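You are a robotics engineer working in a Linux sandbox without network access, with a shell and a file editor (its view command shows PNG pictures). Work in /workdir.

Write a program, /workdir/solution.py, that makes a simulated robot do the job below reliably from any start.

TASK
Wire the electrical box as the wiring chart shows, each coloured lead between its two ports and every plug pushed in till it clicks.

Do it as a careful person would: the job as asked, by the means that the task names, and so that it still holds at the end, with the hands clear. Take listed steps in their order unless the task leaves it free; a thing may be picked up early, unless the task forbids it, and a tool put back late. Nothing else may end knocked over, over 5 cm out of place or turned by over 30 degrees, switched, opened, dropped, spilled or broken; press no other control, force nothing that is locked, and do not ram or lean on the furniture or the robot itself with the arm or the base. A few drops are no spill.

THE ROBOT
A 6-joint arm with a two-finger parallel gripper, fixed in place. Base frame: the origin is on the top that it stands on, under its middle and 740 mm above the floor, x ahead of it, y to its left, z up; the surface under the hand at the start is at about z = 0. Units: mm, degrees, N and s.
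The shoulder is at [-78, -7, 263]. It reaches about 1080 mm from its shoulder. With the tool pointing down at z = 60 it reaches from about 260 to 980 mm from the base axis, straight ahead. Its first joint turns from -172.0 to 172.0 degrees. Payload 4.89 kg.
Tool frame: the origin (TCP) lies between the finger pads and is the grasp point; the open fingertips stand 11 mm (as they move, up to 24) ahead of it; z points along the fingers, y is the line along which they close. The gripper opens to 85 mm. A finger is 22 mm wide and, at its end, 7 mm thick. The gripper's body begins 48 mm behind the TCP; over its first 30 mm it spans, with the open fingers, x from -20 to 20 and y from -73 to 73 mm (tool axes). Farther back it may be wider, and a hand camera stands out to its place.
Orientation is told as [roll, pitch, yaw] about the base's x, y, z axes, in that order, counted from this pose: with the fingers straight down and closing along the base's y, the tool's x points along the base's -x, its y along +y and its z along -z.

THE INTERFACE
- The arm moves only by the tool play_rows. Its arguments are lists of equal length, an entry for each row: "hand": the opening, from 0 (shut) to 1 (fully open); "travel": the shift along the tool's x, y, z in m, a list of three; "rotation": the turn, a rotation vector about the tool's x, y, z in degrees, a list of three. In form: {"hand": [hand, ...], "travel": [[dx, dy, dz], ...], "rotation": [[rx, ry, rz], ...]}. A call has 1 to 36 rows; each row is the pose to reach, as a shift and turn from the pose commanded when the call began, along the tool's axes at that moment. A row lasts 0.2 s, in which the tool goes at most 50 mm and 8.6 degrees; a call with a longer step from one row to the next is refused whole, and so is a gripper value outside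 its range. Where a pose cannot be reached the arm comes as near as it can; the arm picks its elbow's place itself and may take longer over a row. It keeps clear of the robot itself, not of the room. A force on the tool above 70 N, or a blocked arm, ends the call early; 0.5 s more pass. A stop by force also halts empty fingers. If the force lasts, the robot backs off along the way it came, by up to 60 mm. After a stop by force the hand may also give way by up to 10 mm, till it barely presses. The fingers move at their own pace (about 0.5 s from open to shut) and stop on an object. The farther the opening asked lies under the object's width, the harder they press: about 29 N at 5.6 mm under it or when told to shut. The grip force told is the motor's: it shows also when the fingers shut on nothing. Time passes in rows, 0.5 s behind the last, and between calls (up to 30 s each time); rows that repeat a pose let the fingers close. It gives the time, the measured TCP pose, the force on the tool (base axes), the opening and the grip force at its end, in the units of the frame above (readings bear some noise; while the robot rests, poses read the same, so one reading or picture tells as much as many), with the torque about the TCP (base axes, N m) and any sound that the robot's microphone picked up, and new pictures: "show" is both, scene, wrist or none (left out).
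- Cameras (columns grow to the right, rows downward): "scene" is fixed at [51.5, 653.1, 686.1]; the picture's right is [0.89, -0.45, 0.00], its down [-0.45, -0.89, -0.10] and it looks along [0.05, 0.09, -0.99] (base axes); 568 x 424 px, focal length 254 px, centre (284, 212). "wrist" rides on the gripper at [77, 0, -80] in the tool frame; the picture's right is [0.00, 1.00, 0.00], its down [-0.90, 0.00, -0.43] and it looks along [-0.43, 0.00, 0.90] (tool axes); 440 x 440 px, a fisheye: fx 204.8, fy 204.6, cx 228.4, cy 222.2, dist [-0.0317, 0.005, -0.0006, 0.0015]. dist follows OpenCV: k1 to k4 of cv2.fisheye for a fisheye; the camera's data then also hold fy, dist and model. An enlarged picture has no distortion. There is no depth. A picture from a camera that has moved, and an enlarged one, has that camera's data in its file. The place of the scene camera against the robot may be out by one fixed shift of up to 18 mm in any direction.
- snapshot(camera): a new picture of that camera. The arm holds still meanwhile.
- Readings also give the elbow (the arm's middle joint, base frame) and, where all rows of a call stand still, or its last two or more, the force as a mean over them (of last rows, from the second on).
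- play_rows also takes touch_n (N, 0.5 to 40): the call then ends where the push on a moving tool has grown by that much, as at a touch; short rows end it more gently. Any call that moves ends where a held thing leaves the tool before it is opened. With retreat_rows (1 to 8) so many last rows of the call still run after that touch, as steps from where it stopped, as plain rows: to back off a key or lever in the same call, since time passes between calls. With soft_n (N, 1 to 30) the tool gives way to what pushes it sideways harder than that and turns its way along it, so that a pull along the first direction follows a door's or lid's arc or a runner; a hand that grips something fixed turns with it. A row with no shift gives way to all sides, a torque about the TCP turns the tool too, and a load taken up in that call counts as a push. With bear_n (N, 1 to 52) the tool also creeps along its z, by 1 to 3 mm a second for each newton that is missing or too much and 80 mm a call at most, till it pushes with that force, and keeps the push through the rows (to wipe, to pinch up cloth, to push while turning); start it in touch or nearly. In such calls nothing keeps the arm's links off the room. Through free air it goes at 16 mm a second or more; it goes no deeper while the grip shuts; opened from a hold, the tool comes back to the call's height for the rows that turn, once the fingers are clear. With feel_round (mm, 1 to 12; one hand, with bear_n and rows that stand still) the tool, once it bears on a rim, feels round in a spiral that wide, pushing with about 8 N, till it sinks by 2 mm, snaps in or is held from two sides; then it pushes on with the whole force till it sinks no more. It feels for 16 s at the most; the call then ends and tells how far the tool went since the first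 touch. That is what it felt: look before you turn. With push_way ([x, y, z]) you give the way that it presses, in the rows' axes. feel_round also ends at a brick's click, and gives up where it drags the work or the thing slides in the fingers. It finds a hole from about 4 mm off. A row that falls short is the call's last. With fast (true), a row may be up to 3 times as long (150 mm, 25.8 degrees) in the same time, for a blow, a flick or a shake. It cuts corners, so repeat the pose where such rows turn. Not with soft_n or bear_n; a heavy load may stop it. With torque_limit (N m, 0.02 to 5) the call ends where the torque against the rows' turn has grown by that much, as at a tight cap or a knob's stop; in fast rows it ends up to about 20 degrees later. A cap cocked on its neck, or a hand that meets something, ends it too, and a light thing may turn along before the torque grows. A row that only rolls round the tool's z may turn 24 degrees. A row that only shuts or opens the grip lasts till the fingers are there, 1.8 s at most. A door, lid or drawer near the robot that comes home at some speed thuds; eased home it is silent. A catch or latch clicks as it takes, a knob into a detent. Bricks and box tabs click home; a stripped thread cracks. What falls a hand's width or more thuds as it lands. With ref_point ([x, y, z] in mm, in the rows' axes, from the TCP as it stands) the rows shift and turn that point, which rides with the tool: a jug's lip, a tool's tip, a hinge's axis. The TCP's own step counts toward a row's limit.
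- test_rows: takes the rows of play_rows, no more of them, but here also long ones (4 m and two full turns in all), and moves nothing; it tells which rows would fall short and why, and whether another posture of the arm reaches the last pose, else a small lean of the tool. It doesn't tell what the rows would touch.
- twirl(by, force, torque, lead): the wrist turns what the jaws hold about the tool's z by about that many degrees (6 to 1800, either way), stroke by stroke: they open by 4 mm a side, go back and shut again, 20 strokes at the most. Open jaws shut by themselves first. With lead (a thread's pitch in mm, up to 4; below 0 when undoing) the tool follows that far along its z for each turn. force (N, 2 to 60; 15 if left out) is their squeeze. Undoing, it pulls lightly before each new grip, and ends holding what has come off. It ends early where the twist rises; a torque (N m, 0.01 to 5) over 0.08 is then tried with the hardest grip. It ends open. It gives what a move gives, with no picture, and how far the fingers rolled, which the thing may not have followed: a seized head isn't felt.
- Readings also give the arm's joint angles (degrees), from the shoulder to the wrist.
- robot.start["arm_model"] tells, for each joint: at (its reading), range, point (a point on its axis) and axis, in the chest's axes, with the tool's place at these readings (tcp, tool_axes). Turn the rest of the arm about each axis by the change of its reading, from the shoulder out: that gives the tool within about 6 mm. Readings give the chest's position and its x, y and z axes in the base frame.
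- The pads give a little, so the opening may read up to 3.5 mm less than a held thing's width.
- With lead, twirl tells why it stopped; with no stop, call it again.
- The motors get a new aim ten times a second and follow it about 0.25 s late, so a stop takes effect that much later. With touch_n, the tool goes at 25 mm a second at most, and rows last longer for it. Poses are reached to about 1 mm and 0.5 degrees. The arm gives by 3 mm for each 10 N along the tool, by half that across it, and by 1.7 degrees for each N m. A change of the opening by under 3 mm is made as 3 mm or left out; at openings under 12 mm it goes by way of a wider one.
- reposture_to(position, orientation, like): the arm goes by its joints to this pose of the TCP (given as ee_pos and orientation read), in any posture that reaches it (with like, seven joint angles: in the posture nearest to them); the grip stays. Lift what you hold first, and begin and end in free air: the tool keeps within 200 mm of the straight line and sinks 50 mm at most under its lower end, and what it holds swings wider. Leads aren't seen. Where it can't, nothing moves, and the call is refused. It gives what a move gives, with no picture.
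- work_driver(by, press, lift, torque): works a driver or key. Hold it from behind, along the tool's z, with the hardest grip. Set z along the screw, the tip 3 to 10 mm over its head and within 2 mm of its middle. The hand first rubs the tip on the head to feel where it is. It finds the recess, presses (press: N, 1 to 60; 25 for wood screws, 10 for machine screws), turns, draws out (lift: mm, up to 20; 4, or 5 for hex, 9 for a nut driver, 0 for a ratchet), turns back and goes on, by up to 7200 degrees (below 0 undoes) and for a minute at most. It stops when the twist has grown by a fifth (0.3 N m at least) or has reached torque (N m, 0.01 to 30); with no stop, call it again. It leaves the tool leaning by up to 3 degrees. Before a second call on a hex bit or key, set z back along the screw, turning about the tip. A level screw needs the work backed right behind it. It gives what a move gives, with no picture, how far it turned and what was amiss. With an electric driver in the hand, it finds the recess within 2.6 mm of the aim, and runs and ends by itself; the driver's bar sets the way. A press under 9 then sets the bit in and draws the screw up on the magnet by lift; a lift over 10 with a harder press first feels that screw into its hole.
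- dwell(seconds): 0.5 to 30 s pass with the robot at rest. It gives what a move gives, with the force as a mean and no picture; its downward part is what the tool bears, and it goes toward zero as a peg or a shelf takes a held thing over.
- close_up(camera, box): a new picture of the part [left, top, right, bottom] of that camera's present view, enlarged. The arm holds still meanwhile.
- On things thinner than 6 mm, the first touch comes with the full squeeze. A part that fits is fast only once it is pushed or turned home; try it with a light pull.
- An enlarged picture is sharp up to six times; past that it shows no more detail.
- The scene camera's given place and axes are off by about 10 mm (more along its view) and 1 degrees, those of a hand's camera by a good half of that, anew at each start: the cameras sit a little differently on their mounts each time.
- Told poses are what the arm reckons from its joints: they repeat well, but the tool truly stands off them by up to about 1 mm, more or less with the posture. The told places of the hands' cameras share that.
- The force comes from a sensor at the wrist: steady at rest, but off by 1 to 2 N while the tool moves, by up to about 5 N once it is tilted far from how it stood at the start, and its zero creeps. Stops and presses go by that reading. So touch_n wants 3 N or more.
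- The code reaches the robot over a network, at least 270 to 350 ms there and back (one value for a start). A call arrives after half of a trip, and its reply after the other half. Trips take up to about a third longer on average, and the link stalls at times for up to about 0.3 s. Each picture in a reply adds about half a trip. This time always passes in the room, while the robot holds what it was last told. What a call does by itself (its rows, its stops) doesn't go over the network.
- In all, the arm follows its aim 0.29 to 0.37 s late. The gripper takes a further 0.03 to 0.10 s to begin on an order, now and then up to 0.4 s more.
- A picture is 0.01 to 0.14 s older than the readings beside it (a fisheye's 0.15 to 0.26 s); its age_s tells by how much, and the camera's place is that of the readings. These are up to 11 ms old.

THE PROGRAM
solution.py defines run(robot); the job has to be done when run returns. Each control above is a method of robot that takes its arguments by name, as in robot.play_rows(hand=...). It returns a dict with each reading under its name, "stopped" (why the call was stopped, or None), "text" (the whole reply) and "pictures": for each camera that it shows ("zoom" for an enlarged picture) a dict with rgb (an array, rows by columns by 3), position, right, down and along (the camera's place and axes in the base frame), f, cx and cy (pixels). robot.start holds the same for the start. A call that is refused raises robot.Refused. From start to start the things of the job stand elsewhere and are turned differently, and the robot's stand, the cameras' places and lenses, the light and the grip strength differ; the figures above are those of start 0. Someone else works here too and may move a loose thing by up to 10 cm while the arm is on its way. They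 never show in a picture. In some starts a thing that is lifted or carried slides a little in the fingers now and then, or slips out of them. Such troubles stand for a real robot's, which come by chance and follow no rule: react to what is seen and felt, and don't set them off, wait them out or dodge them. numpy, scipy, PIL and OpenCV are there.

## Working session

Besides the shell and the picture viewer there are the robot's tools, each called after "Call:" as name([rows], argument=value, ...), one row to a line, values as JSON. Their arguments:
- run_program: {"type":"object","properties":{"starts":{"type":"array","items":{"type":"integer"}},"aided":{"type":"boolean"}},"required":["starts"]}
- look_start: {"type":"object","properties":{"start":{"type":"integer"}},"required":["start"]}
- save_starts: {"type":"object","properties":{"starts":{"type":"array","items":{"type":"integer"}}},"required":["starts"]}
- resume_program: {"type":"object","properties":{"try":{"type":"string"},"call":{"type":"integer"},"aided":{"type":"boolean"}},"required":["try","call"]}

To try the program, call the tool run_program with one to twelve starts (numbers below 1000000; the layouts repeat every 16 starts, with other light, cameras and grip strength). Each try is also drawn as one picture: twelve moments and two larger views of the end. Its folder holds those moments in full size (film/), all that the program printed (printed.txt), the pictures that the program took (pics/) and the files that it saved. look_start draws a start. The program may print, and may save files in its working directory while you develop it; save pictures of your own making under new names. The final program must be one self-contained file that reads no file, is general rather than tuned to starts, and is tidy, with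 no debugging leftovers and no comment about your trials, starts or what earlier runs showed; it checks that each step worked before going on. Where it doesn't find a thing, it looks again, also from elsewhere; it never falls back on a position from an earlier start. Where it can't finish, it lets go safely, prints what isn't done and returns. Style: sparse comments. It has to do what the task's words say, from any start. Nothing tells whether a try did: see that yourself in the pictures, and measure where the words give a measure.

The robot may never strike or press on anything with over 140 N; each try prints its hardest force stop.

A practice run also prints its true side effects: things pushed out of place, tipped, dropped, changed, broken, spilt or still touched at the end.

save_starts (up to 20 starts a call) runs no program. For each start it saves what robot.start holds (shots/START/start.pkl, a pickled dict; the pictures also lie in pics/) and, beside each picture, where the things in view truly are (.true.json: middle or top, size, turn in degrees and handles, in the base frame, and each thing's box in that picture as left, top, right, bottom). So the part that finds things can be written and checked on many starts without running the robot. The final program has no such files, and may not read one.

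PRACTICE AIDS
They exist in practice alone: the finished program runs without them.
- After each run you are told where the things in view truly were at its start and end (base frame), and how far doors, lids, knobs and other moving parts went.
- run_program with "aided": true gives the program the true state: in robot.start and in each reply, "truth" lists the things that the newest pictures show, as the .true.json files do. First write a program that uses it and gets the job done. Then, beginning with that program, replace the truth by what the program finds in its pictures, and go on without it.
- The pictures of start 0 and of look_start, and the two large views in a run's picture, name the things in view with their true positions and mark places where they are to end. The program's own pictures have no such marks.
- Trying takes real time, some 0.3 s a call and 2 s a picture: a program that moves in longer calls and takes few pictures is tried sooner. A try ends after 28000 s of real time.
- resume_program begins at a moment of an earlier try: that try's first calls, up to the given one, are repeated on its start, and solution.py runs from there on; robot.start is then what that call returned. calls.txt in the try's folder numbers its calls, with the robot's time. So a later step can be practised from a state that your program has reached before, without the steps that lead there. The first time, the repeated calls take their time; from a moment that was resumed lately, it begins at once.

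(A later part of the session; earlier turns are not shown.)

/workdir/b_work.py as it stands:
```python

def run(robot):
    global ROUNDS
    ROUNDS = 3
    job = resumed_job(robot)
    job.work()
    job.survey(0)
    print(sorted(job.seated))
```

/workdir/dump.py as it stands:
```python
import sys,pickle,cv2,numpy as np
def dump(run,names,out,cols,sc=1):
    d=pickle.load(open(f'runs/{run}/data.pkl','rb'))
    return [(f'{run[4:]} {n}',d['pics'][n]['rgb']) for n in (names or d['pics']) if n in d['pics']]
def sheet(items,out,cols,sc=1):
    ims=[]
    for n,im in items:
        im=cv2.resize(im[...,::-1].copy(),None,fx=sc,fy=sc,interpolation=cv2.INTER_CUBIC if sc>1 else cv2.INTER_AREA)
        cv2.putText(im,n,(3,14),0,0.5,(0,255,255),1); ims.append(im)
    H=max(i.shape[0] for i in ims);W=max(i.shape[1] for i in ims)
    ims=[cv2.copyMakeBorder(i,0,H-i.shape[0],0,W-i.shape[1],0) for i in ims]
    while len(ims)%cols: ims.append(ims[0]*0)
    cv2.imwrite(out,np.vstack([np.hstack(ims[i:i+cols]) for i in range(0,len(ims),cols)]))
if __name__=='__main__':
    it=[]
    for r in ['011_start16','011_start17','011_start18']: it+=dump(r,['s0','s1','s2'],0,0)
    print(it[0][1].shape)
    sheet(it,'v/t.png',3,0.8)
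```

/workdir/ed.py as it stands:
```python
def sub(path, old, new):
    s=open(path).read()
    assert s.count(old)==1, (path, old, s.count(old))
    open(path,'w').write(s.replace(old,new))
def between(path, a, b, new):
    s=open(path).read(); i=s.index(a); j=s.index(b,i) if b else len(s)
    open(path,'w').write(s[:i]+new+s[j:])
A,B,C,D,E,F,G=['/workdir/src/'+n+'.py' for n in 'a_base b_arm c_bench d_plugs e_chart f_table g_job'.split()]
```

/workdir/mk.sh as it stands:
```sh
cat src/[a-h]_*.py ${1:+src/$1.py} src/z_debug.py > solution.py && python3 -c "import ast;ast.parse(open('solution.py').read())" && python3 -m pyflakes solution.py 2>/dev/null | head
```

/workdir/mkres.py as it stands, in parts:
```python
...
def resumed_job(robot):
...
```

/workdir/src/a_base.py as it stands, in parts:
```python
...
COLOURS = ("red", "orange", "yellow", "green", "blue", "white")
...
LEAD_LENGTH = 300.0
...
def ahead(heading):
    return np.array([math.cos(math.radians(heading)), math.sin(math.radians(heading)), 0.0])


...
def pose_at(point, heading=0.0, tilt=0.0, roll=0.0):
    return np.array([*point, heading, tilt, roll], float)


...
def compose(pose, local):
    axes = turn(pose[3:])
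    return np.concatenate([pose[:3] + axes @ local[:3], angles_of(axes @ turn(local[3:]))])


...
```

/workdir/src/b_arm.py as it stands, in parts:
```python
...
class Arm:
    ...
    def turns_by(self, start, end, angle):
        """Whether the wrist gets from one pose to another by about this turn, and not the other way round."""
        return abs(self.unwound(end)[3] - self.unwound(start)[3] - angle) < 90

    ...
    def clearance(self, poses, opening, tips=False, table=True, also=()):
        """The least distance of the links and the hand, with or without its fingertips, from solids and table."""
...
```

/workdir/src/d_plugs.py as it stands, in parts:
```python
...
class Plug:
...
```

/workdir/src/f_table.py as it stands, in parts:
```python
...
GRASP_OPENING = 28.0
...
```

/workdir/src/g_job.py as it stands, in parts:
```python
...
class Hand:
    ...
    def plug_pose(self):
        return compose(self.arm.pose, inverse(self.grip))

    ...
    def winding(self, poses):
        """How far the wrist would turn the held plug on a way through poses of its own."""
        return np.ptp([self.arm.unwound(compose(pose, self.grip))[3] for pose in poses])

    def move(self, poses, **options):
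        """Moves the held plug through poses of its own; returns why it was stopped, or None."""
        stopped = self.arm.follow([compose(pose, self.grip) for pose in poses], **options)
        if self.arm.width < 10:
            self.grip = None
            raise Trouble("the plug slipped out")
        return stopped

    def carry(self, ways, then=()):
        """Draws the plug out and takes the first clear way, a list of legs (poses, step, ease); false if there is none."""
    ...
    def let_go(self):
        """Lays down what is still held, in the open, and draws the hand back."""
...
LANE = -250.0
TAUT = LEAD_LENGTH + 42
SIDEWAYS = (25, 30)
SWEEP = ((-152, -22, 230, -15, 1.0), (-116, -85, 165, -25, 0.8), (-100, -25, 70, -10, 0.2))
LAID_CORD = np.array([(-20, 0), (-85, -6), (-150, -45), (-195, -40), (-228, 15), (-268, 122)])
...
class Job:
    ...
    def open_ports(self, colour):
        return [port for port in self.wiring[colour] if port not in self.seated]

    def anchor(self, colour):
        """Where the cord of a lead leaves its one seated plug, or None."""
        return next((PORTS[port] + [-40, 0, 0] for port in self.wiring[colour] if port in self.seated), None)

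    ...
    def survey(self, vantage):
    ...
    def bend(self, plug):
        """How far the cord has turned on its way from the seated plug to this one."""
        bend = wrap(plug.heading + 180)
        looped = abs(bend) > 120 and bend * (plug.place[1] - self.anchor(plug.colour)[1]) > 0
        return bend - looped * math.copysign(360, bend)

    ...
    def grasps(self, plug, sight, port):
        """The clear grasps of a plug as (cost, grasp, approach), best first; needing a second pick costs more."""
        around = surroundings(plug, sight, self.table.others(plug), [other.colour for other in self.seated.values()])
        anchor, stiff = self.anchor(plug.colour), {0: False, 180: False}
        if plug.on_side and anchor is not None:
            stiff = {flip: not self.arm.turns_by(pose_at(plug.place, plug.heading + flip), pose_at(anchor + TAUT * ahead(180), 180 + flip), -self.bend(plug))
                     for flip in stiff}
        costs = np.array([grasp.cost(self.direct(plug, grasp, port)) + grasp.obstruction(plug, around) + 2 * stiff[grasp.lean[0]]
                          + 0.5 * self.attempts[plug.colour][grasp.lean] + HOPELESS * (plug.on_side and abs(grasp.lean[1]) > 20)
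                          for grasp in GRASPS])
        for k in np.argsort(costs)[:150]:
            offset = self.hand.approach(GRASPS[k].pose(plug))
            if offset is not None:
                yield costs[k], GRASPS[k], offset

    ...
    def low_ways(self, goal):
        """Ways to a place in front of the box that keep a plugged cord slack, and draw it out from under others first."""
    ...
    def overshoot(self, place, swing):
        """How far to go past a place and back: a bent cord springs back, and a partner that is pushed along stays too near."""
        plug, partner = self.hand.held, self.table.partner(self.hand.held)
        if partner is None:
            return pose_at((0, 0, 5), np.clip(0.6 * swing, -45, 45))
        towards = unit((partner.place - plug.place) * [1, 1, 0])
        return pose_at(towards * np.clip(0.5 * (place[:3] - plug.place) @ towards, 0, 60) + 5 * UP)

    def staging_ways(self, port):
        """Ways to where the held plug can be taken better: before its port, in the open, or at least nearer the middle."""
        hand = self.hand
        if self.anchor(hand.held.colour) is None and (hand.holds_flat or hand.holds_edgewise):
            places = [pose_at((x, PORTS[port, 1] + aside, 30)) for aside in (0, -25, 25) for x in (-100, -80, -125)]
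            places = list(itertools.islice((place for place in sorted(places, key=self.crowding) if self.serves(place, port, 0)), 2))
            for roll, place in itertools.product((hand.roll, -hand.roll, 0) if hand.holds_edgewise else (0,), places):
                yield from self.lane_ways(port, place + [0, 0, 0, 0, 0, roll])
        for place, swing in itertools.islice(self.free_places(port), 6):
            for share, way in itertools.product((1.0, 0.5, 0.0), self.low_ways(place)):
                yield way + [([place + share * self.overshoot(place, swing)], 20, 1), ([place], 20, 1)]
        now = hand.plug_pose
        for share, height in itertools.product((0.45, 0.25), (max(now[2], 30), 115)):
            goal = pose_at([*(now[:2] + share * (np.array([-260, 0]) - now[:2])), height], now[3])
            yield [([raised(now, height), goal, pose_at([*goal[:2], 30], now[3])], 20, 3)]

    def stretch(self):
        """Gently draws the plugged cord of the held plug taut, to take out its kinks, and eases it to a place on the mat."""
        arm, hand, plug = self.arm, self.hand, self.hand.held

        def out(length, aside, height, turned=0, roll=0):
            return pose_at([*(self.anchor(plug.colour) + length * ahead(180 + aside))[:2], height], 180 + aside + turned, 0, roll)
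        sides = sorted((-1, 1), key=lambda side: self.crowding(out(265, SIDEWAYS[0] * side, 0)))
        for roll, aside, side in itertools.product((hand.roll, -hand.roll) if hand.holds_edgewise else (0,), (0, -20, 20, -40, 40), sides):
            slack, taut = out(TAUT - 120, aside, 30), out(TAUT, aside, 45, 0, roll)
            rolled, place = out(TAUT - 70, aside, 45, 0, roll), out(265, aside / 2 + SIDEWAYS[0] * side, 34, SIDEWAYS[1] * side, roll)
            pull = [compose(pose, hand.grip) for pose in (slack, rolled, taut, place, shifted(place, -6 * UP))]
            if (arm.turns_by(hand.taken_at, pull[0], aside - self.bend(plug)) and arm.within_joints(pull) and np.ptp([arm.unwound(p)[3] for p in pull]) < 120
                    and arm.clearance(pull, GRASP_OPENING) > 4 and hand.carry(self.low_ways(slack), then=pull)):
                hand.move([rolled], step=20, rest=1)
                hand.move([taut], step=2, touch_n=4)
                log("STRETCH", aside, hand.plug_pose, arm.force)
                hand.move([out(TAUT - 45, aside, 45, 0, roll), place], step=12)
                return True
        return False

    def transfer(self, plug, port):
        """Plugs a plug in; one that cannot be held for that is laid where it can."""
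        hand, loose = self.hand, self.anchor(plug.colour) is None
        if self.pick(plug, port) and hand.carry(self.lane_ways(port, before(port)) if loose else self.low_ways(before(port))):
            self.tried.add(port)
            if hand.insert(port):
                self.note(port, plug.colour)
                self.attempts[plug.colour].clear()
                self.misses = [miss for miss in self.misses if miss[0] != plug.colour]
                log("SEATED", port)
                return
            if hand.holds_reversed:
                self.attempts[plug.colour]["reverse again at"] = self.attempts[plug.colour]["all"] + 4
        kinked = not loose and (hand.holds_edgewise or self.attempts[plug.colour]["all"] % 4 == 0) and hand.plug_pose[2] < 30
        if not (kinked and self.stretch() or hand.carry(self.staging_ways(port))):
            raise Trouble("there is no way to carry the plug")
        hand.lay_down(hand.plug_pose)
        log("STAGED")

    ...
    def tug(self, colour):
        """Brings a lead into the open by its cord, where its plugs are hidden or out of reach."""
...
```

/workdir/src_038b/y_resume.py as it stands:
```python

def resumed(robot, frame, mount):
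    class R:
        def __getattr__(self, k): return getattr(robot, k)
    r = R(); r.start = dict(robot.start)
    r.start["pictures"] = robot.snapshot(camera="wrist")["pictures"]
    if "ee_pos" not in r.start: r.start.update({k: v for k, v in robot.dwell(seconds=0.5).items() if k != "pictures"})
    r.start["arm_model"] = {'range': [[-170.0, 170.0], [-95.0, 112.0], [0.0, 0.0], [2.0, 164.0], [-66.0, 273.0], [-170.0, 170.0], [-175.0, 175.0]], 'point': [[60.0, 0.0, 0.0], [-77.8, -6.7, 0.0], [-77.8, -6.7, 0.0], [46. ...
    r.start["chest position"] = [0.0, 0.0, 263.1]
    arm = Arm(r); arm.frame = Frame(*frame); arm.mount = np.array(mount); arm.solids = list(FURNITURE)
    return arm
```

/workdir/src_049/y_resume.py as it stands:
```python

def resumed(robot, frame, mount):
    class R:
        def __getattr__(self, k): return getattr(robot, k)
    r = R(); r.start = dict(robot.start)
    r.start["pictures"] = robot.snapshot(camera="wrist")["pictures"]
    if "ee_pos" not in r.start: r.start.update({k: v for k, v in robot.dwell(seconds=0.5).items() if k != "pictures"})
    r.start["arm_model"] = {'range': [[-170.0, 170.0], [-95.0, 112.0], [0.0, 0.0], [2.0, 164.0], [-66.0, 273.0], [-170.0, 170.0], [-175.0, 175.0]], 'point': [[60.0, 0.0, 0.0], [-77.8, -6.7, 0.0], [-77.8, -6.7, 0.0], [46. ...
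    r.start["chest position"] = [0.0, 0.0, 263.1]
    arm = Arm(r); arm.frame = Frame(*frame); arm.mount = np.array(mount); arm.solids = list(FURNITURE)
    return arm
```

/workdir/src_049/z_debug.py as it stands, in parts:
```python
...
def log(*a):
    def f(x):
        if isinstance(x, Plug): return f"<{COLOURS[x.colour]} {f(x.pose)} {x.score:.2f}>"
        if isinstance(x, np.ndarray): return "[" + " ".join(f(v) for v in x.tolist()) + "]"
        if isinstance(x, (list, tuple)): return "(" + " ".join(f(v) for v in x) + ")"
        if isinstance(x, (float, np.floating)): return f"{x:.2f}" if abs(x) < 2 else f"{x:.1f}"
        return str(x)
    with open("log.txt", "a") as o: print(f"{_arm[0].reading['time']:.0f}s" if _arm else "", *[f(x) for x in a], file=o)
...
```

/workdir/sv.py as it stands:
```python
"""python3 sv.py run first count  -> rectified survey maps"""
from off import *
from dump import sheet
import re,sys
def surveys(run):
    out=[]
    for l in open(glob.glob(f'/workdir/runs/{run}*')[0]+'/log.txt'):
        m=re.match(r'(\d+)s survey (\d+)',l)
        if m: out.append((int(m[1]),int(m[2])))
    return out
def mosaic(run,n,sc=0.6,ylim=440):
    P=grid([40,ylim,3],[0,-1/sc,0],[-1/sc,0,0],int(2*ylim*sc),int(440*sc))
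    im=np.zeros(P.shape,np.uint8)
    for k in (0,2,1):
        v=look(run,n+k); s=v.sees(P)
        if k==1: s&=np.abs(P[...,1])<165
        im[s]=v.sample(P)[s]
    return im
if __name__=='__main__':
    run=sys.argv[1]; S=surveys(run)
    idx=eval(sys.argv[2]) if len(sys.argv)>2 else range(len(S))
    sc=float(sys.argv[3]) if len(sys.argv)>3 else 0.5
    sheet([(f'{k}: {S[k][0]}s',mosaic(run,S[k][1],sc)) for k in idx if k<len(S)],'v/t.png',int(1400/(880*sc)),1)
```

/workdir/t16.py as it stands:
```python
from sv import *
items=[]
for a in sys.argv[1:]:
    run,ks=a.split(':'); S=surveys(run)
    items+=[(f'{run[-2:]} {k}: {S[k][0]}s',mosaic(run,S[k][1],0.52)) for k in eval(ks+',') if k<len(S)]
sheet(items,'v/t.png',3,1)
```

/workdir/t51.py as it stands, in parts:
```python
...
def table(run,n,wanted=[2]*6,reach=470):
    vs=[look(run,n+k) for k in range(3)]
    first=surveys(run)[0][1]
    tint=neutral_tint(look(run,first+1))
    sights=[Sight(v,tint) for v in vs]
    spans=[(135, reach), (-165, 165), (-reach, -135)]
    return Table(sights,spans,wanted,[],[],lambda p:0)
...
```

```bash
cd /workdir && cat > e1.py <<'E'
from ed import *
between(G, "    def stretch(self):", "    def transfer(self", '''    def wring(self):
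        """Lifts a plug that is held by its wide faces and twists its plugged cord so far that a quarter turn stays in it."""
        arm, hand, plug = self.arm, self.hand, self.hand.held

        def out(length, height, turned=0):
            return pose_at([*(self.anchor(plug.colour)[:2] - [length, 0]), height], 180 + turned)
        for top, sign in itertools.product(((120, 285), (170, 255)), (1, -1)):
            way = [out(230, 30), out(230, 160)] + [out(*top, sign * TWIST * share) for share in np.linspace(0, 1, 5)]
            poses = [compose(pose, hand.grip) for pose in way]
            if (arm.turns_by(hand.taken_at, poses[0], -self.bend(plug)) and arm.turns_by(poses[0], poses[-1], sign * TWIST)
                    and arm.clearance(poses, GRASP_OPENING) > 4 and hand.carry(self.low_ways(way[0]), then=poses)):
                for leg in (way[1:3], way[3:], way[:-1][::-1]):
                    stopped = hand.move(leg, step=20, rest=1)
                    log("WRING", sign, hand.plug_pose, arm.force, stopped)
                hand.held, hand.taken_at = Plug(plug.colour, hand.plug_pose), arm.pose
                hand.roll = sign * abs(hand.roll)
                return

''')
sub(G, '''        kinked = not loose and (hand.holds_edgewise or self.attempts[plug.colour]["all"] % 4 == 0) and hand.plug_pose[2] < 30
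        if not (kinked and self.stretch() or hand.carry(self.staging_ways(port))):
''', '''        if hand.holds_edgewise and not loose:
            self.wring()
        if not hand.carry(self.staging_ways(port)):
''')
sub(G, '''TAUT = LEAD_LENGTH + 42
SIDEWAYS = (25, 30)
''', '''TWIST = 210.0
''')
sub(G, "pose_at(anchor + TAUT * ahead(180), 180 + flip)", "pose_at(anchor - [230, 0, 0], 180 + flip)")
sub(G, '''        if partner is None:
            return pose_at((0, 0, 5)''', '''        if partner is None or self.anchor(plug.colour) is not None:
            return pose_at((0, 0, 5)''')
E
python3 e1.py
cat > b_one.py <<'E'

COL = "white"
def run(robot):
  job = resumed_job(robot); arm, hand = job.arm, job.hand
  colour = COLOURS.index(COL)
  for k in range(4):
    job.survey(0)
    if not job.open_ports(colour): break
    plugs = [p for p in job.table.plugs if p.colour == colour]
    try:
        job.attempts[colour]["all"] += 1
        if not plugs: job.tug(colour); continue
        log("next", plugs[0], job.open_ports(colour)[0])
        job.transfer(plugs[0], job.open_ports(colour)[0])
    except Trouble as t:
        log("TROUBLE", t); hand.let_go()
  job.survey(0)
E
python3 mkres.py 049_start148 1292 b_one.py; sh mk.sh x_res
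```

```text
049_start148 call 794 [0, 1, 2, 3, 4, 6, 7, 8, 11]
```

Call:
resume_program(try="049_start148", call=792)

```text
start 148: the program ran to its end; ended at 1425 s after 73 calls; force stops 0; side effects: none; picture: runs/056_start148/film.png
truly, at the start (base frame, mm): green lead middle [364.0, 85.0, 4.0]; green plug middle [306.0, 177.0, 7.0], turned 16.0 degrees; green plug middle [356.0, 191.0, 7.0], turned 16.0 degrees; red lead middle [401.0, 11.0, 3.0]; red plug middle [369.0, 113.0, 7.0], turned 3.0 degrees; red plug middle [421.0, 116.0, 7.0], turned 3.0 degrees; orange lead middle [535.0, -19.0, 3.0]; orange plug middle [496.0, 80.0, 7.0], turned 7.0 degrees; orange plug middle [548.0, 87.0, 7.0], turned 7.0 degrees; yellow lead middle [843.0, 15.0, 3.0]; yellow plug middle [805.0, 115.0, 7.0], turned 7.0 degrees; yellow plug middle [856.0, 122.0, 7.0], turned 7.0 degrees; blue lead middle [781.0, -85.0, 3.0]; blue plug middle [797.0, 22.0, 7.0], turned -22.0 degrees; blue plug middle [845.0, 2.0, 7.0], turned -22.0 degrees; white lead middle [989.0, 60.0, 3.0]
truly, at the end (base frame, mm): green lead middle [574.0, 54.0, 75.0]; green plug middle [675.0, 46.0, 19.0], turned -48.0 degrees; green plug middle [589.0, -12.0, 10.0], turned -143.0 degrees; red lead middle [495.0, 74.0, 45.0]; red plug middle [554.0, 159.0, 40.0], turned 0.0 degrees; red plug middle [460.0, 159.0, 106.0], turned 0.0 degrees; orange lead middle [801.0, 65.0, 45.0]; orange plug middle [746.0, 159.0, 40.0], turned 0.0 degrees; orange plug middle [840.0, 159.0, 106.0], turned 0.0 degrees; yellow lead middle [559.0, 68.0, 45.0]; yellow plug middle [490.0, 159.0, 40.0], turned 0.0 degrees; yellow plug middle [612.0, 159.0, 106.0], turned 0.0 degrees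; blue lead middle [623.0, 75.0, 70.0]; blue plug middle [682.0, 159.0, 40.0], turned 0.0 degrees; blue plug middle [536.0, 159.0, 106.0], turned 0.0 degrees; white lead middle [681.0, 78.0, 80.0]
```

```bash
cd /workdir && cat runs/056_start148/log.txt | cut -c1-260; python3 t16.py 056:0,1,2
```

```text
1295s survey 2 <green [-100.2 -29.1 7.0 -61.9 0.00 0.00] 0.99> <green [-282.4 -152.7 7.0 -99.1 0.00 0.00] 0.91> <white [-245.3 -41.9 7.0 -56.4 0.00 0.00] 0.79>
1295s next <white [-245.3 -41.9 7.0 -56.4 0.00 0.00] 0.79> 10
1302s examine 5 <white [-243.7 -43.6 7.0 -54.6 0.00 0.00] 0.76>
1307s grasp <white [-245.0 -42.0 9.2 -55.5 0.01 89.9] 0.51> 2.2 (0 0 0) 0 1.50 [0.00 0.00 45.0]
1307s nearer 6 <white [-245.0 -41.7 9.3 -55.5 -0.00 89.4] 0.53>
1313s width 14.0 [0.22 0.13 0.29 0.01 0.30 0.20] [0.17 -0.30 0.59]
1313s carry [-216.3 -19.5 45.0 -55.5] [-270.0 32.0 45.0 180.0] [-270.0 32.0 40.0 180.0] [-270.0 32.0 30.0 180.0]
1325s WRING 1 [-160.7 33.2 284.9 -179.9 -0.20 0.20] [-0.50 -0.40 -1.70] None
1334s WRING 1 [-160.3 32.2 284.9 29.8 0.10 -0.40] [0.20 -0.80 -1.10] None
1345s WRING 1 [-270.0 32.2 29.8 -179.8 -0.00 0.20] [-0.30 -0.20 0.30] None
1345s carry [-234.0 32.2 45.0 -179.8] [-220.0 -58.0 45.0 -85.0] [-220.0 -58.0 40.0 -85.0] [-220.0 -58.0 30.0 -85.0] [-220.0 -58.0 35.0 -40.0] [-220.0 -58.0 30.0 -85.0]
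1357s ROLL 52.0
1367s STAGED
1372s survey 7 <green [-177.1 65.8 7.0 -143.0 0.00 0.00] 0.84> <green [-129.6 -6.7 7.0 122.4 0.00 0.00] 0.73> <white [-241.2 -74.2 7.0 -71.6 0.00 0.00] 0.97>
1372s next <white [-241.2 -74.2 7.0 -71.6 0.00 0.00] 0.97> 10
1380s examine 10 <white [-241.6 -74.4 7.0 -71.9 0.00 0.00] 1.05>
1384s grasp <white [-241.6 -74.2 7.0 -71.7 1.24 -0.03] 0.52> 0.08 (0 35 0) -1.50 1.50 [0.00 0.00 45.0]
1384s nearer 11 <white [-241.5 -74.2 7.1 -72.2 0.08 0.09] 0.52>
1390s width 18.0 [-0.00 -0.04 0.03 0.01 -0.10 0.16] [-0.35 -1.00 0.88]
1390s carry [-214.0 -42.3 100.0 -72.2] [-120.0 -114.0 143.5 0.00] [-79.0 -114.0 123.5 0.00] [-44.0 -114.0 113.5 0.00]
1399s held 12 [0.12 0.09 0.03 -0.14 0.30 0.04] (0.55 0.55 0.55) 18.0
1408s push -19.3 [-0.30 -0.90 1.10] 
1410s press -15.0 [-16.3 2.9 6.9] heard: snap [-0.12 0.32 -0.15 -1.40 -0.13]
1411s eased -15.1 [-9.0 3.0 9.5]
1416s SEATED 10
1419s survey 13 <green [-177.4 64.7 7.0 -139.7 0.00 0.00] 0.97> <green [-124.0 -21.1 7.0 -76.9 0.00 0.00] 0.55>
1423s survey 16 <green [-177.4 64.7 7.0 -139.5 0.00 0.00] 0.97> <green [-123.4 -21.4 7.0 -81.0 0.00 0.00] 0.55>
```

View /workdir/v/t.png

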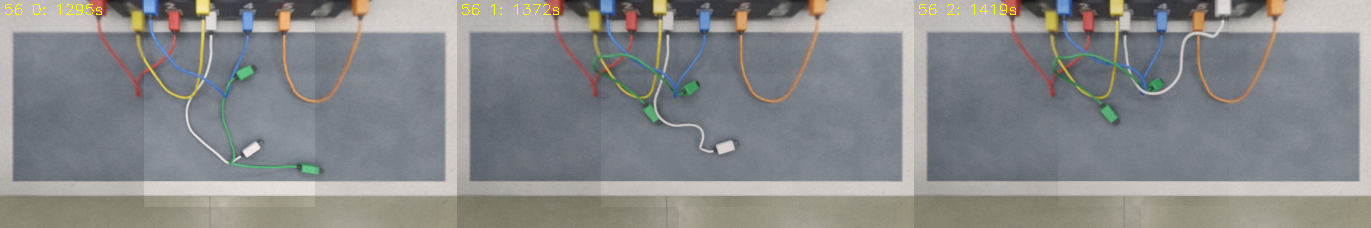

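```bash
cd /workdir && sed -n 740,746p runs/049_start138/calls.txt; grep -n "survey\|SEATED" runs/049_start138/log.txt | cut -c1-200 | sed -n 20,45p
```

```text
740 1205.8 s close_up
741 1206.4 s test_rows
742 1208.5 s play_rows
743 1208.8 s close_up
744 1209.3 s close_up
745 1209.8 s close_up
746 1211.7 s test_rows
116:609s survey 103 <red [-261.8 192.7 7.0 118.3 0.00 0.00] 0.85> <orange [-206.7 -55.2 7.0 -11.9 0.00 0.00] 0.96> <yellow [-265.7 245.8 7.0 128.5 0.00 0.00] 0.99> <green [-202.3 -111.4 7.0 147.2 0.00
126:664s survey 110 <red [-246.8 198.8 7.0 121.3 0.00 0.00] 0.92> <orange [-99.7 -98.4 7.0 -3.2 0.00 0.00] 0.96> <orange [-218.4 -2.3 7.0 98.6 0.00 0.00] 0.79> <yellow [-265.9 245.9 7.0 128.3 0.00 0.0
134:694s survey 117 <red [-247.1 198.9 7.0 121.6 0.00 0.00] 0.90> <orange [-110.2 -83.8 7.0 -8.2 0.00 0.00] 1.01> <orange [-216.1 -1.99 7.0 91.8 0.00 0.00] 0.80> <yellow [-265.8 245.7 7.0 128.1 0.00 0
146:731s SEATED 4
148:742s survey 127 <red [-247.2 199.0 7.0 120.8 0.00 0.00] 0.90> <orange [-197.3 -31.5 7.0 125.0 0.00 0.00] 0.85> <yellow [-265.6 245.9 7.0 128.3 0.00 0.00] 0.95> <green [-202.4 -111.1 7.0 146.8 0.00
158:787s survey 134 <red [-247.1 199.3 7.0 119.9 0.00 0.00] 0.90> <orange [-209.7 -52.0 7.0 133.3 0.00 0.00] 0.93> <yellow [-266.1 245.9 7.0 127.8 0.00 0.00] 0.96> <green [-202.3 -111.2 7.0 146.5 0.00
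168:868s survey 141 <red [-247.2 199.2 7.0 120.9 0.00 0.00] 0.89> <orange [-244.1 -150.1 7.0 -153.5 0.00 0.00] 0.84> <yellow [-265.6 245.7 7.0 128.0 0.00 0.00] 0.96> <green [-202.3 -111.3 7.0 146.9 0.
180:916s SEATED 9
181:922s survey 149 <red [-247.2 198.9 7.0 120.3 0.00 0.00] 0.89> <orange [-253.2 -164.9 7.0 -145.0 0.00 0.00] 0.95> <yellow [-266.0 246.0 7.0 129.5 0.00 0.00] 0.96> <blue [-188.3 145.8 7.0 112.1 0.00
193:963s SEATED 10
194:970s survey 157 <red [-246.8 198.9 7.0 121.5 0.00 0.00] 0.90> <orange [-253.1 -165.1 7.0 -144.1 0.00 0.00] 0.95> <yellow [-265.5 245.8 7.0 129.1 0.00 0.00] 0.96> <blue [-188.2 144.3 7.0 110.1 0.00
204:1025s survey 164 <red [-246.9 198.7 7.0 121.4 0.00 0.00] 0.90> <orange [-264.1 -93.0 7.0 129.7 0.00 0.00] 0.95> <yellow [-265.6 245.5 7.0 128.1 0.00 0.00] 0.95> <blue [-188.2 144.0 7.0 110.2 0.00 
217:1082s survey 172 <red [-246.8 198.8 7.0 120.2 0.00 0.00] 0.88> <orange [-233.6 -38.4 7.0 39.6 0.00 0.00] 0.94> <yellow [-265.8 245.7 7.0 128.2 0.00 0.00] 0.96> <blue [-188.4 144.4 7.0 110.1 0.00 0
235:1160s survey 183 <red [-247.1 199.0 7.0 121.9 0.00 0.00] 0.87> <orange [-214.9 -76.7 7.0 112.6 0.00 0.00] 0.76> <yellow [-265.6 245.7 7.0 128.3 0.00 0.00] 0.97> <blue [-188.3 144.5 7.0 110.0 0.00 
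245:1208s survey 190 <red [-246.6 199.0 7.0 121.3 0.00 0.00] 0.90> <orange [-223.7 -22.6 7.0 91.0 0.00 0.00] 0.85> <yellow [-265.6 246.2 7.0 129.4 0.00 0.00] 0.95> <blue [-188.3 144.5 7.0 110.2 0.00 0
255:1252s survey 197 <red [-246.7 198.9 7.0 120.2 0.00 0.00] 0.89> <orange [-210.7 26.5 7.0 75.8 0.00 0.00] 0.70> <yellow [-265.4 245.8 7.0 129.4 0.00 0.00] 0.96> <blue [-188.4 144.3 7.0 110.3 0.00 0.
265:1297s survey 204 <red [-246.9 198.9 7.0 121.1 0.00 0.00] 0.90> <orange [-224.6 -13.9 7.0 86.8 0.00 0.00] 0.81> <yellow [-265.8 246.0 7.0 129.8 0.00 0.00] 0.96> <blue [-188.4 144.3 7.0 110.2 0.00 0
275:1343s survey 211 <red [-246.9 198.4 7.0 121.3 0.00 0.00] 0.88> <orange [-213.7 14.7 7.0 74.9 0.00 0.00] 0.78> <yellow [-265.9 245.6 7.0 129.6 0.00 0.00] 0.96> <blue [-188.3 144.0 7.0 110.4 0.00 0.
286:1420s survey 218 <red [-246.8 198.8 7.0 120.9 0.00 0.00] 0.89> <orange [-267.8 -182.1 7.0 -158.7 0.00 0.00] 0.97> <orange [-108.0 -95.2 7.0 160.2 0.00 0.00] 0.62> <yellow [-265.8 245.7 7.0 128.6 0
293:1456s survey 225 <red [-246.9 198.7 7.0 121.1 0.00 0.00] 0.88> <orange [-245.8 -179.5 7.0 -164.5 0.00 0.00] 0.96> <orange [-108.9 -95.4 7.0 159.7 0.00 0.00] 0.63> <yellow [-265.9 245.9 7.0 128.5 0
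305:1522s SEATED 4
306:1530s survey 233 <red [-247.1 199.5 7.0 121.2 0.00 0.00] 0.87> <orange [-210.3 -121.1 7.0 158.5 0.00 0.00] 1.02> <yellow [-265.9 246.3 7.0 128.5 0.00 0.00] 0.94> <blue [-188.1 144.2 7.0 110.3 0.00
320:1582s SEATED 11
322:1588s survey 243 <red [-247.0 198.7 7.0 121.5 0.00 0.00] 0.89> <yellow [-265.9 245.6 7.0 128.2 0.00 0.00] 0.96> <blue [-188.3 144.2 7.0 110.4 0.00 0.00] 0.85>
334:1630s SEATED 6
336:1636s survey 251 <yellow [-264.0 247.3 7.0 127.0 0.00 0.00] 0.99> <blue [-188.3 144.7 7.0 110.7 0.00 0.00] 0.84>
```

```bash
cd /workdir && sed -i 's/COL = "white"/COL = "orange"/' b_one.py && python3 mkres.py 049_start138 1208 b_one.py; sh mk.sh x_res; sed -n 255,292p runs/049_start138/log.txt | grep -v survey | cut -c1-220
```

```text
049_start138 call 743 [0, 1, 2, 3, 4, 5, 9, 10]
1252s costs ((red 10.5 1 ) (orange 3.3 0 ) (yellow 30.2 3 ) (blue 22.1 2 ))
1252s next <orange [-210.7 26.5 7.0 75.8 0.00 0.00] 0.70> 11
1260s examine 200 <orange [-209.0 29.6 7.0 75.9 0.00 0.00] 0.77>
1264s grasp <orange [-210.8 28.1 8.6 78.7 0.29 94.5] 0.48> 3.2 (0 0 -10) 0 5.2 [0.00 0.00 45.0]
1264s nearer 201 <orange [-210.6 28.1 8.7 78.6 0.29 95.1] 0.47>
1270s width 14.0 [-0.01 0.14 1.19 0.22 0.20 0.00] [0.49 -0.04 2.3]
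1270s carry [-192.9 -8.9 45.0 78.8] [-265.0 49.0 45.0 115.0] [-265.0 49.0 40.0 115.0] [-265.0 49.0 30.0 115.0] [-265.0 49.0 35.0 136.8] [-265.0 49.0 30.0 115.0]
1279s ROLL 52.0
1288s STAGED
1297s costs ((red 10.5 1 ) (orange 6.6 0 ) (yellow 30.2 3 ) (blue 12.1 1 ))
1297s next <orange [-224.6 -13.9 7.0 86.8 0.00 0.00] 0.81> 11
1305s examine 207 <orange [-222.5 -10.4 7.0 85.3 0.00 0.00] 0.81>
1309s grasp <orange [-224.0 -10.5 6.0 99.1 -11.9 -85.7] 0.50> 3.4 (0 0 10) 0 5.2 [0.00 0.00 45.0]
1309s nearer 208 <orange [-224.0 -12.1 8.8 86.0 -0.06 89.8] 0.49>
1315s width 14.0 [-0.17 0.17 -0.11 -0.27 0.00 0.20] [0.36 -0.05 0.12]
1315s carry [-201.5 -37.2 45.0 85.8] [-265.0 49.0 45.0 115.0] [-265.0 49.0 40.0 115.0] [-265.0 49.0 30.0 115.0] [-265.0 49.0 35.0 132.4] [-265.0 49.0 30.0 115.0]
1324s ROLL -52.0
1333s STAGED
1343s costs ((red 10.5 1 ) (orange 7.1 0 ) (yellow 30.2 3 ) (blue 22.1 2 ))
1343s next <orange [-213.7 14.7 7.0 74.9 0.00 0.00] 0.78> 11
1350s examine 214 <orange [-211.9 17.5 7.0 76.5 0.00 0.00] 0.76>
1354s grasp <orange [-213.9 16.3 8.5 78.4 -0.01 90.2] 0.49> 3.4 (0 15 0) 0 5.2 [0.00 0.00 45.0]
1354s nearer 215 <orange [-213.7 16.4 8.6 78.3 -0.00 90.3] 0.47>
1360s width 14.0 [0.15 0.15 -0.28 0.04 0.20 -0.29] [1.15 -0.08 0.28]
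1360s carry [-194.4 -17.2 45.0 78.4] [-265.0 -186.0 45.0 -115.0] [-265.0 -186.0 40.0 -115.0] [-265.0 -186.0 30.0 -115.0] [-265.0 -186.0 35.0 -70.0] [-265.0 -186.0 30.0 -115.0]
1397s ROLL 52.0
1406s STAGED
1416s GONE 4 0.04 0.98 217
1420s costs ((orange 9.7 0 ))
1420s next <orange [-267.8 -182.1 7.0 -158.7 0.00 0.00] 0.97> 4
1431s examine 221 <orange [-267.4 -182.0 7.0 -159.3 0.00 0.00] 0.95>
1435s grasp <orange [-267.1 -181.9 7.5 -158.7 2.2 5.2] 0.46> 3.3 (0 29 0) -1.50 5.2 [0.00 0.00 45.0]
1435s nearer 222 <orange [-267.2 -181.2 7.2 -159.1 0.96 -0.96] 0.43>
1439s TROUBLE a finger came down on something
```

Call:
resume_program(try="049_start138", call=743)

```text
start 138: the program ran to its end; ended at 1340 s after 77 calls; force stops 0; side effects: none; picture: runs/057_start138/film.png
truly, at the start (base frame, mm): green lead middle [557.0, -617.0, 3.0]; green plug middle [509.0, -713.0, 7.0], turned 140.0 degrees; green plug middle [470.0, -679.0, 7.0], turned 140.0 degrees; red lead middle [632.0, -415.0, 3.0]; red plug middle [571.0, -503.0, 7.0], turned 131.0 degrees; red plug middle [537.0, -463.0, 7.0], turned 131.0 degrees; orange lead middle [522.0, -501.0, 3.0]; orange plug middle [478.0, -601.0, 7.0], turned 136.0 degrees; orange plug middle [440.0, -565.0, 7.0], turned 136.0 degrees; yellow lead middle [377.0, -399.0, 3.0]; yellow plug middle [327.0, -493.0, 7.0], turned 138.0 degrees; yellow plug middle [288.0, -459.0, 7.0], turned 138.0 degrees; blue lead middle [255.0, -306.0, 3.0]; blue plug middle [208.0, -388.0, 7.0], turned 153.0 degrees; blue plug middle [161.0, -365.0, 7.0], turned 153.0 degrees; white lead middle [333.0, -160.0, 3.0]
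truly, at the end (base frame, mm): green lead middle [335.0, -442.0, 65.0]; green plug middle [234.0, -459.0, 40.0], turned 135.0 degrees; green plug middle [320.0, -545.0, 106.0], turned 135.0 degrees; red lead middle [514.0, -531.0, 13.0]; red plug middle [660.0, -548.0, 7.0], turned -106.0 degrees; red plug middle [415.0, -640.0, 40.0], turned 135.0 degrees; orange lead middle [279.0, -427.0, 88.0]; orange plug middle [213.0, -438.0, 106.0], turned 135.0 degrees; orange plug middle [280.0, -504.0, 40.0], turned -47.0 degrees; yellow lead middle [556.0, -572.0, 11.0]; yellow plug middle [706.0, -566.0, 7.0], turned -96.0 degrees; yellow plug middle [461.0, -685.0, 40.0], turned 135.0 degrees; blue lead middle [456.0, -481.0, 11.0]; blue plug middle [580.0, -550.0, 7.0], turned -115.0 degrees; blue plug middle [325.0, -550.0, 40.0], turned 135.0 degrees; white lead middle [372.0, -478.0, 52.0]
```

```bash
cd /workdir && cat runs/057_start138/log.txt | grep -v survey | cut -c1-260; python3 t16.py 057:0,1,2
```

```text
1212s next <orange [-224.1 -22.7 7.0 90.7 0.00 0.00] 0.86> 11
1218s examine 5 <orange [-222.7 -20.4 7.0 93.3 0.00 0.00] 1.05>
1222s grasp <orange [-224.4 -21.8 11.7 94.4 1.23 106.6] 0.58> 2.4 (0 0 0) 0 5.2 [0.00 0.00 45.0]
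1222s nearer 6 <orange [-223.9 -21.2 10.0 91.6 1.61 -75.0] 0.57>
1228s width 14.0 [0.19 -0.39 0.22 0.02 0.10 0.08] [0.52 -0.05 -0.37]
1228s carry [-201.6 -43.9 45.0 91.6] [-270.0 -96.0 45.0 180.0] [-270.0 -96.0 40.0 180.0] [-270.0 -96.0 30.0 180.0]
1240s WRING -1 [-159.9 -96.2 284.8 -179.9 -0.10 0.00] [0.57 -0.00 -1.00] None
1248s WRING -1 [-160.2 -95.9 284.9 -30.0 0.20 0.10] [1.27 -0.00 -1.30] None
1260s WRING -1 [-269.8 -96.1 29.8 180.0 0.10 0.00] [0.64 0.21 0.20] None
1260s carry [-233.8 -96.1 45.0 180.0] [-265.0 -66.0 45.0 115.0] [-265.0 -66.0 40.0 115.0] [-265.0 -66.0 30.0 115.0] [-265.0 -66.0 35.0 76.0] [-265.0 -66.0 30.0 115.0]
1271s ROLL -52.0
1280s STAGED
1286s next <orange [-272.2 -77.5 7.0 86.6 0.00 0.00] 0.98> 11
1292s examine 10 <orange [-270.3 -75.3 7.0 94.5 0.00 0.00] 1.05>
1296s grasp <orange [-272.0 -77.0 11.4 90.2 -11.7 1.22] 0.57> 0.07 (0 35 0) -1.50 1.50 [0.00 0.00 45.0]
1296s nearer 11 <orange [-271.3 -76.1 9.6 89.9 -12.0 2.3] 0.56>
1302s width 17.9 [0.59 0.18 -0.26 0.11 0.07 0.00] [0.74 0.04 -0.07]
1302s carry [-234.5 -81.9 100.0 90.0] [-120.0 -190.0 143.5 0.00] [-79.0 -190.0 123.5 0.00] [-44.0 -190.0 113.5 0.00]
1310s held 12 [0.18 0.03 1.78 0.64 5.3 0.18] (0.33 0.38 0.38) 17.9
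1313s held 13 [-0.14 -0.32 -1.71 -0.03 -5.3 0.23] (0.39 0.39 0.37) 17.9
1315s held 14 [0.75 0.32 0.14 0.03 -0.35 0.07] (0.36 0.31 0.36) 17.9
1323s push -18.4 [4.7 1.97 0.60] 
1325s press -15.1 [-17.6 -0.66 8.3] heard: snap [0.49 0.12 0.18 -0.77 0.07]
1327s eased -15.1 [-7.1 -1.47 8.8]
1331s SEATED 11
```

View /workdir/v/t.png

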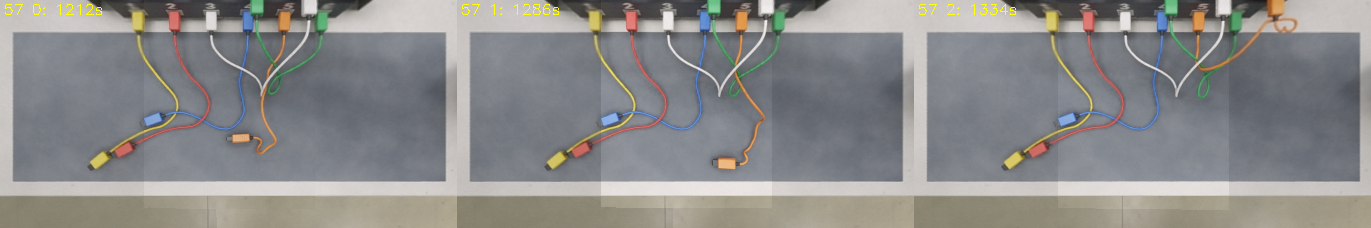

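```bash
cd /workdir && cat > e1.py <<'E'
from ed import *
sub(G, '''                yield way + [([place + share * self.overshoot(place, swing)], 20, 1), ([place], 20, 1)]
''', '''                past = place + share * self.overshoot(place, swing)
                if hand.winding([place, past]) < 90:
                    yield way + [([past], 20, 1), ([place], 20, 1)]
''')
E
python3 e1.py; grep -v "costs" runs/049_start148/log.txt | awk '$1+0>=560 && $1+0<=790' | cut -c1-200 | head -60;  python3 mkres.py 049_start148 626 b_work.py; sh mk.sh x_res
```

```text
563s survey 106 <red [-252.0 9.2 7.0 -118.9 0.00 0.00] 0.91> <orange [-243.6 -248.0 7.0 -125.4 0.00 0.00] 0.95> <yellow [-261.6 40.2 7.0 -115.3 0.00 0.00] 0.96> <green [-162.3 -58.2 7.0 111.9 0.00 0.0
563s next <green [-205.4 -82.9 7.0 126.2 0.00 0.00] 0.82> 5
576s examine 109 <green [-208.2 -80.3 7.0 128.0 0.00 0.00] 0.72>
576s TROUBLE the plug lies on its side; its partner may do better
594s survey 112 <red [-251.5 9.5 7.0 -119.0 0.00 0.00] 0.90> <orange [-242.8 -247.9 7.0 -127.5 0.00 0.00] 0.95> <yellow [-261.0 40.6 7.0 -114.8 0.00 0.00] 0.96> <green [-162.0 -58.0 7.0 111.2 0.00 0.0
594s next <green [-162.0 -58.0 7.0 111.2 0.00 0.00] 0.82> 5
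607s examine 115 <green [-163.3 -52.6 7.0 -65.5 0.00 0.00] 0.71>
607s TROUBLE the plug lies on its side; its partner may do better
626s survey 118 <red [-252.0 9.3 7.0 -119.4 0.00 0.00] 0.91> <orange [-243.1 -248.1 7.0 -127.4 0.00 0.00] 0.95> <yellow [-261.6 40.2 7.0 -115.2 0.00 0.00] 0.96> <green [-162.3 -57.9 7.0 112.1 0.00 0.0
626s next <green [-205.1 -83.0 7.0 126.2 0.00 0.00] 0.81> 5
639s examine 121 <green [-208.1 -80.8 7.0 127.9 0.00 0.00] 0.72>
642s grasp <green [-205.9 -81.7 9.1 125.7 0.11 89.7] 0.42> 2.4 (0 0 0) 0 5.2 [0.00 0.00 45.0]
642s nearer 122 <green [-205.9 -81.8 9.2 125.6 -0.01 89.9] 0.44>
648s width 14.0 [0.38 -0.27 -0.01 0.05 -0.30 0.00] [-0.45 -0.19 0.39]
648s carry [-132.3 -57.9 280.0 125.6] [-132.3 -57.9 390.0 125.6] [-205.0 -210.0 390.0 -0.00] [-205.0 -202.0 302.0 -0.00] [-152.0 -138.0 230.0 15.0] [-116.0 -75.0 165.0 25.0] [-100.0 -135.0 70.0 10.0] 
677s ROLL -52.0
686s STAGED
694s survey 125 <red [-252.0 9.3 7.0 -119.7 0.00 0.00] 0.90> <orange [-238.9 -244.7 7.0 -114.2 0.00 0.00] 0.87> <yellow [-261.5 40.2 7.0 -115.1 0.00 0.00] 0.96> <green [-72.0 -141.0 7.0 -6.0 0.00 0.00
694s next <green [-72.0 -141.0 7.0 -6.0 0.00 0.00] 0.89> 5
700s examine 128 <green [-71.4 -140.1 7.0 -14.0 0.00 0.00] 0.78>
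700s TROUBLE the plug lies on its side; its partner may do better
711s survey 131 <red [-251.8 9.9 7.0 -119.9 0.00 0.00] 0.91> <orange [-238.9 -245.0 7.0 -114.3 0.00 0.00] 0.87> <yellow [-261.3 40.6 7.0 -114.9 0.00 0.00] 0.95> <green [-265.4 -192.5 7.0 -102.9 0.00 0
711s next <green [-265.4 -192.5 7.0 -102.9 0.00 0.00] 0.87> 5
720s examine 134 <green [-266.8 -192.8 7.0 -102.5 0.00 0.00] 0.80>
720s TROUBLE the plug lies on its side; its partner may do better
733s survey 137 <red [-252.1 9.7 7.0 -120.7 0.00 0.00] 0.90> <orange [-238.8 -244.3 7.0 -114.2 0.00 0.00] 0.87> <yellow [-261.7 40.8 7.0 -116.4 0.00 0.00] 0.97> <green [-71.6 -140.7 7.0 -6.1 0.00 0.00
733s next <green [-71.6 -140.7 7.0 -6.1 0.00 0.00] 0.88> 5
739s examine 140 <green [-71.4 -138.0 7.0 -9.0 0.00 0.00] 0.77>
743s grasp <green [-72.9 -139.1 8.9 -11.4 0.06 89.6] 0.38> 2.5 (0 15 0) 0 1.50 [0.00 0.00 45.0]
743s nearer 141 <green [-73.1 -139.0 8.9 -11.4 -0.06 89.6] 0.33>
749s width 14.0 [0.32 0.26 0.34 0.31 -0.20 -0.10] [0.02 -0.38 0.84]
749s carry [-100.0 -160.0 70.0 0.00] [-100.0 -160.0 30.0 0.00]
754s ROLL -52.0
763s STAGED
770s survey 144 <red [-251.8 9.4 7.0 -118.8 0.00 0.00] 0.92> <orange [-238.6 -244.3 7.0 -113.8 0.00 0.00] 0.85> <yellow [-261.3 40.6 7.0 -115.0 0.00 0.00] 0.96> <green [-95.1 -166.2 7.0 -18.3 0.00 0.0
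770s next <green [-95.1 -166.2 7.0 -18.3 0.00 0.00] 0.84> 5
777s examine 147 <green [-94.2 -162.7 7.0 -22.7 0.00 0.00] 0.68>
777s TROUBLE the plug lies on its side; its partner may do better
788s gauge 0:0.5/-0.4/0.47 1:0.7/-0.4/0.43 2:0.5/0.2/0.40 3:0.5/-0.3/0.46 4:0.6/0.2/0.43
049_start148 call 364 [0, 1, 2, 3, 4]
```

```bash
cd /workdir && sed -i 's/ROUNDS = 3/ROUNDS = 6/' b_work.py && python3 mkres.py 049_start148 626 b_work.py; sh mk.sh x_res
```

```text
049_start148 call 364 [0, 1, 2, 3, 4]
```

Call:
resume_program(try="049_start148", call=364)

```text
start 148: the program ran to its end; ended at 812 s after 113 calls; force stops 0; side effects: none; picture: runs/058_start148/film.png
truly, at the start (base frame, mm): green lead middle [364.0, 85.0, 4.0]; green plug middle [306.0, 177.0, 7.0], turned 16.0 degrees; green plug middle [356.0, 191.0, 7.0], turned 16.0 degrees; red lead middle [401.0, 11.0, 3.0]; red plug middle [369.0, 113.0, 7.0], turned 3.0 degrees; red plug middle [421.0, 116.0, 7.0], turned 3.0 degrees; orange lead middle [535.0, -19.0, 3.0]; orange plug middle [496.0, 80.0, 7.0], turned 7.0 degrees; orange plug middle [548.0, 87.0, 7.0], turned 7.0 degrees; yellow lead middle [843.0, 15.0, 3.0]; yellow plug middle [805.0, 115.0, 7.0], turned 7.0 degrees; yellow plug middle [856.0, 122.0, 7.0], turned 7.0 degrees; blue lead middle [781.0, -85.0, 3.0]; blue plug middle [797.0, 22.0, 7.0], turned -22.0 degrees; blue plug middle [845.0, 2.0, 7.0], turned -22.0 degrees; white lead middle [989.0, 60.0, 3.0]
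truly, at the end (base frame, mm): green lead middle [780.0, 130.0, 53.0]; green plug middle [852.0, 71.0, 10.0], turned -38.0 degrees; green plug middle [817.0, 58.0, 11.0], turned -66.0 degrees; red lead middle [538.0, 14.0, 10.0]; red plug middle [554.0, 159.0, 40.0], turned 0.0 degrees; red plug middle [645.0, -85.0, 7.0], turned -120.0 degrees; orange lead middle [768.0, 10.0, 12.0]; orange plug middle [746.0, 159.0, 40.0], turned 0.0 degrees; orange plug middle [900.0, -71.0, 7.0], turned -114.0 degrees; yellow lead middle [496.0, 5.0, 11.0]; yellow plug middle [490.0, 159.0, 40.0], turned 0.0 degrees; yellow plug middle [615.0, -95.0, 7.0], turned -116.0 degrees; blue lead middle [754.0, 32.0, 11.0]; blue plug middle [682.0, 159.0, 40.0], turned 0.0 degrees; blue plug middle [914.0, 12.0, 7.0], turned -93.0 degrees; white lead middle [691.0, 50.0, 16.0]
[0, 1, 2, 3, 4]
```

```bash
cd /workdir && cat runs/058_start148/log.txt | grep -v "survey\|costs" | cut -c1-300; python3 t16.py 058:0,1,2,3,4,5
```

```text
634s next <green [-205.4 -82.8 7.0 126.2 0.00 0.00] 0.83> 5
647s examine 7 <green [-208.4 -80.4 7.0 127.8 0.00 0.00] 0.71>
647s TROUBLE the plug lies on its side; its partner may do better
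675s next <green [-105.7 -211.9 7.0 -56.0 0.00 0.00] 0.53> 5
682s examine 18
682s TROUBLE the plug is not where it was
723s TUG green [-147.7 -154.8 24.5 124.7 -0.00 0.00] 160.9 [-107.4 -210.4 7.0] [-190.0 130.0 27.5 102.3 0.00 0.00]
726s TROUBLE stopped in row 10: the force on the tool changed by as much as was asked; the commanded pose now lies on the row's line, as far along as the tool got
744s next <green [-164.7 -56.1 7.0 116.3 0.00 0.00] 0.85> 5
758s examine 38 <green [-166.0 -51.5 7.0 -61.3 0.00 0.00] 0.68>
767s grasp <green [-165.9 -54.0 8.4 -62.3 0.22 97.7] 0.35> 2.8 (0 0 0) 0 5.2 [0.00 0.00 45.0]
767s nearer 39 <green [-164.1 -57.2 13.1 -63.2 1.12 88.8] 0.33>
773s width 14.0 [-0.38 0.19 0.00 0.24 0.08 0.10] [0.07 0.52 0.41]
773s carry [-176.3 -82.1 280.0 -63.2] [-176.3 -82.1 390.0 -63.2] [-205.0 -290.0 390.0 -0.00] [-205.0 -282.0 302.0 -0.00] [-152.0 -138.0 230.0 15.0] [-116.0 -75.0 165.0 25.0] [-100.0 -135.0 70.0 10.0] [-80.0 -135.0 30.0 0.00]
797s ROLL -52.0
804s STAGED
```

View /workdir/v/t.png

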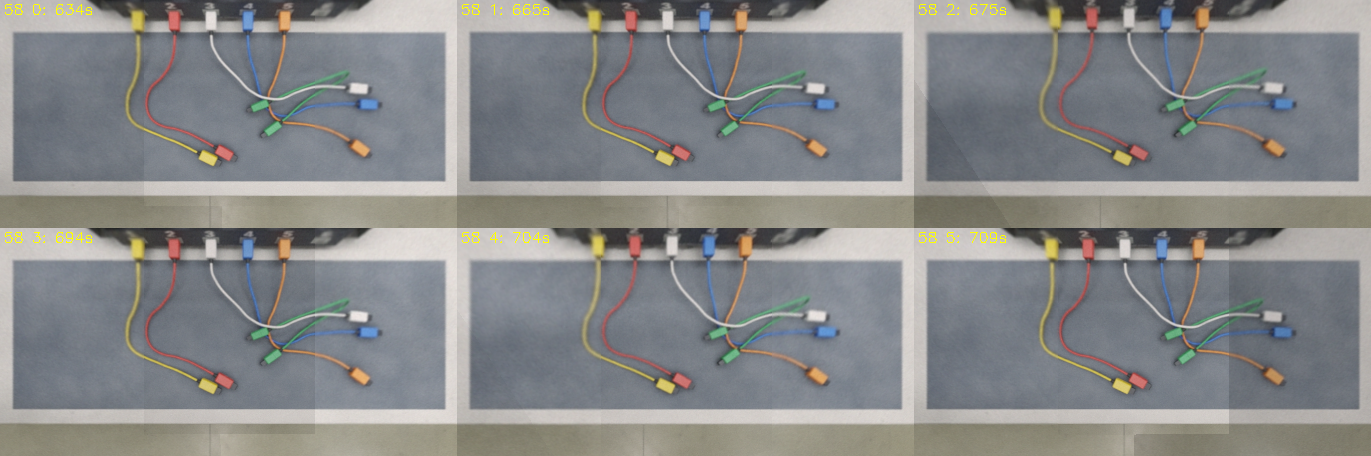

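```bash
cd /workdir && grep -c survey runs/058_start148/log.txt; grep survey runs/058_start148/log.txt | tail -2 | cut -c1-600; python3 - <<'E'
from sv import *
S=surveys('058')
a=[mosaic('058',S[k][1],1.6,440)[:, 600:1250] for k in (-2,-1)]
cv2.imwrite('v/t.png',np.hstack(a)[...,::-1])
E
```

```text
8
744s survey 35 <red [-251.9 9.8 7.0 -120.3 0.00 0.00] 0.93> <orange [-243.3 -247.8 7.0 -124.7 0.00 0.00] 0.95> <yellow [-261.3 40.9 7.0 -115.2 0.00 0.00] 1.01> <green [-164.7 -56.1 7.0 116.3 0.00 0.00] 0.85> <green [-206.3 -82.1 7.0 126.9 0.00 0.00] 0.82> <blue [-159.7 -263.3 7.0 -87.2 0.00 0.00] 0.77> <white [-128.1 -241.9 7.0 -97.6 0.00 0.00] 0.94>
810s survey 40 <red [-252.1 9.6 7.0 -119.0 0.00 0.00] 0.92> <orange [-238.8 -245.3 7.0 -115.7 0.00 0.00] 0.89> <yellow [-261.6 40.7 7.0 -114.9 0.00 0.00] 0.99> <green [-106.0 -167.2 7.0 -159.8 0.00 0.00] 0.85> <green [-94.9 -201.3 7.0 -132.0 0.00 0.00] 0.82> <blue [-157.4 -259.5 7.0 -92.4 0.00 0.00] 0.78> <white [-11.9 -147.4 7.0 88.3 0.00 0.00] 0.75>
```

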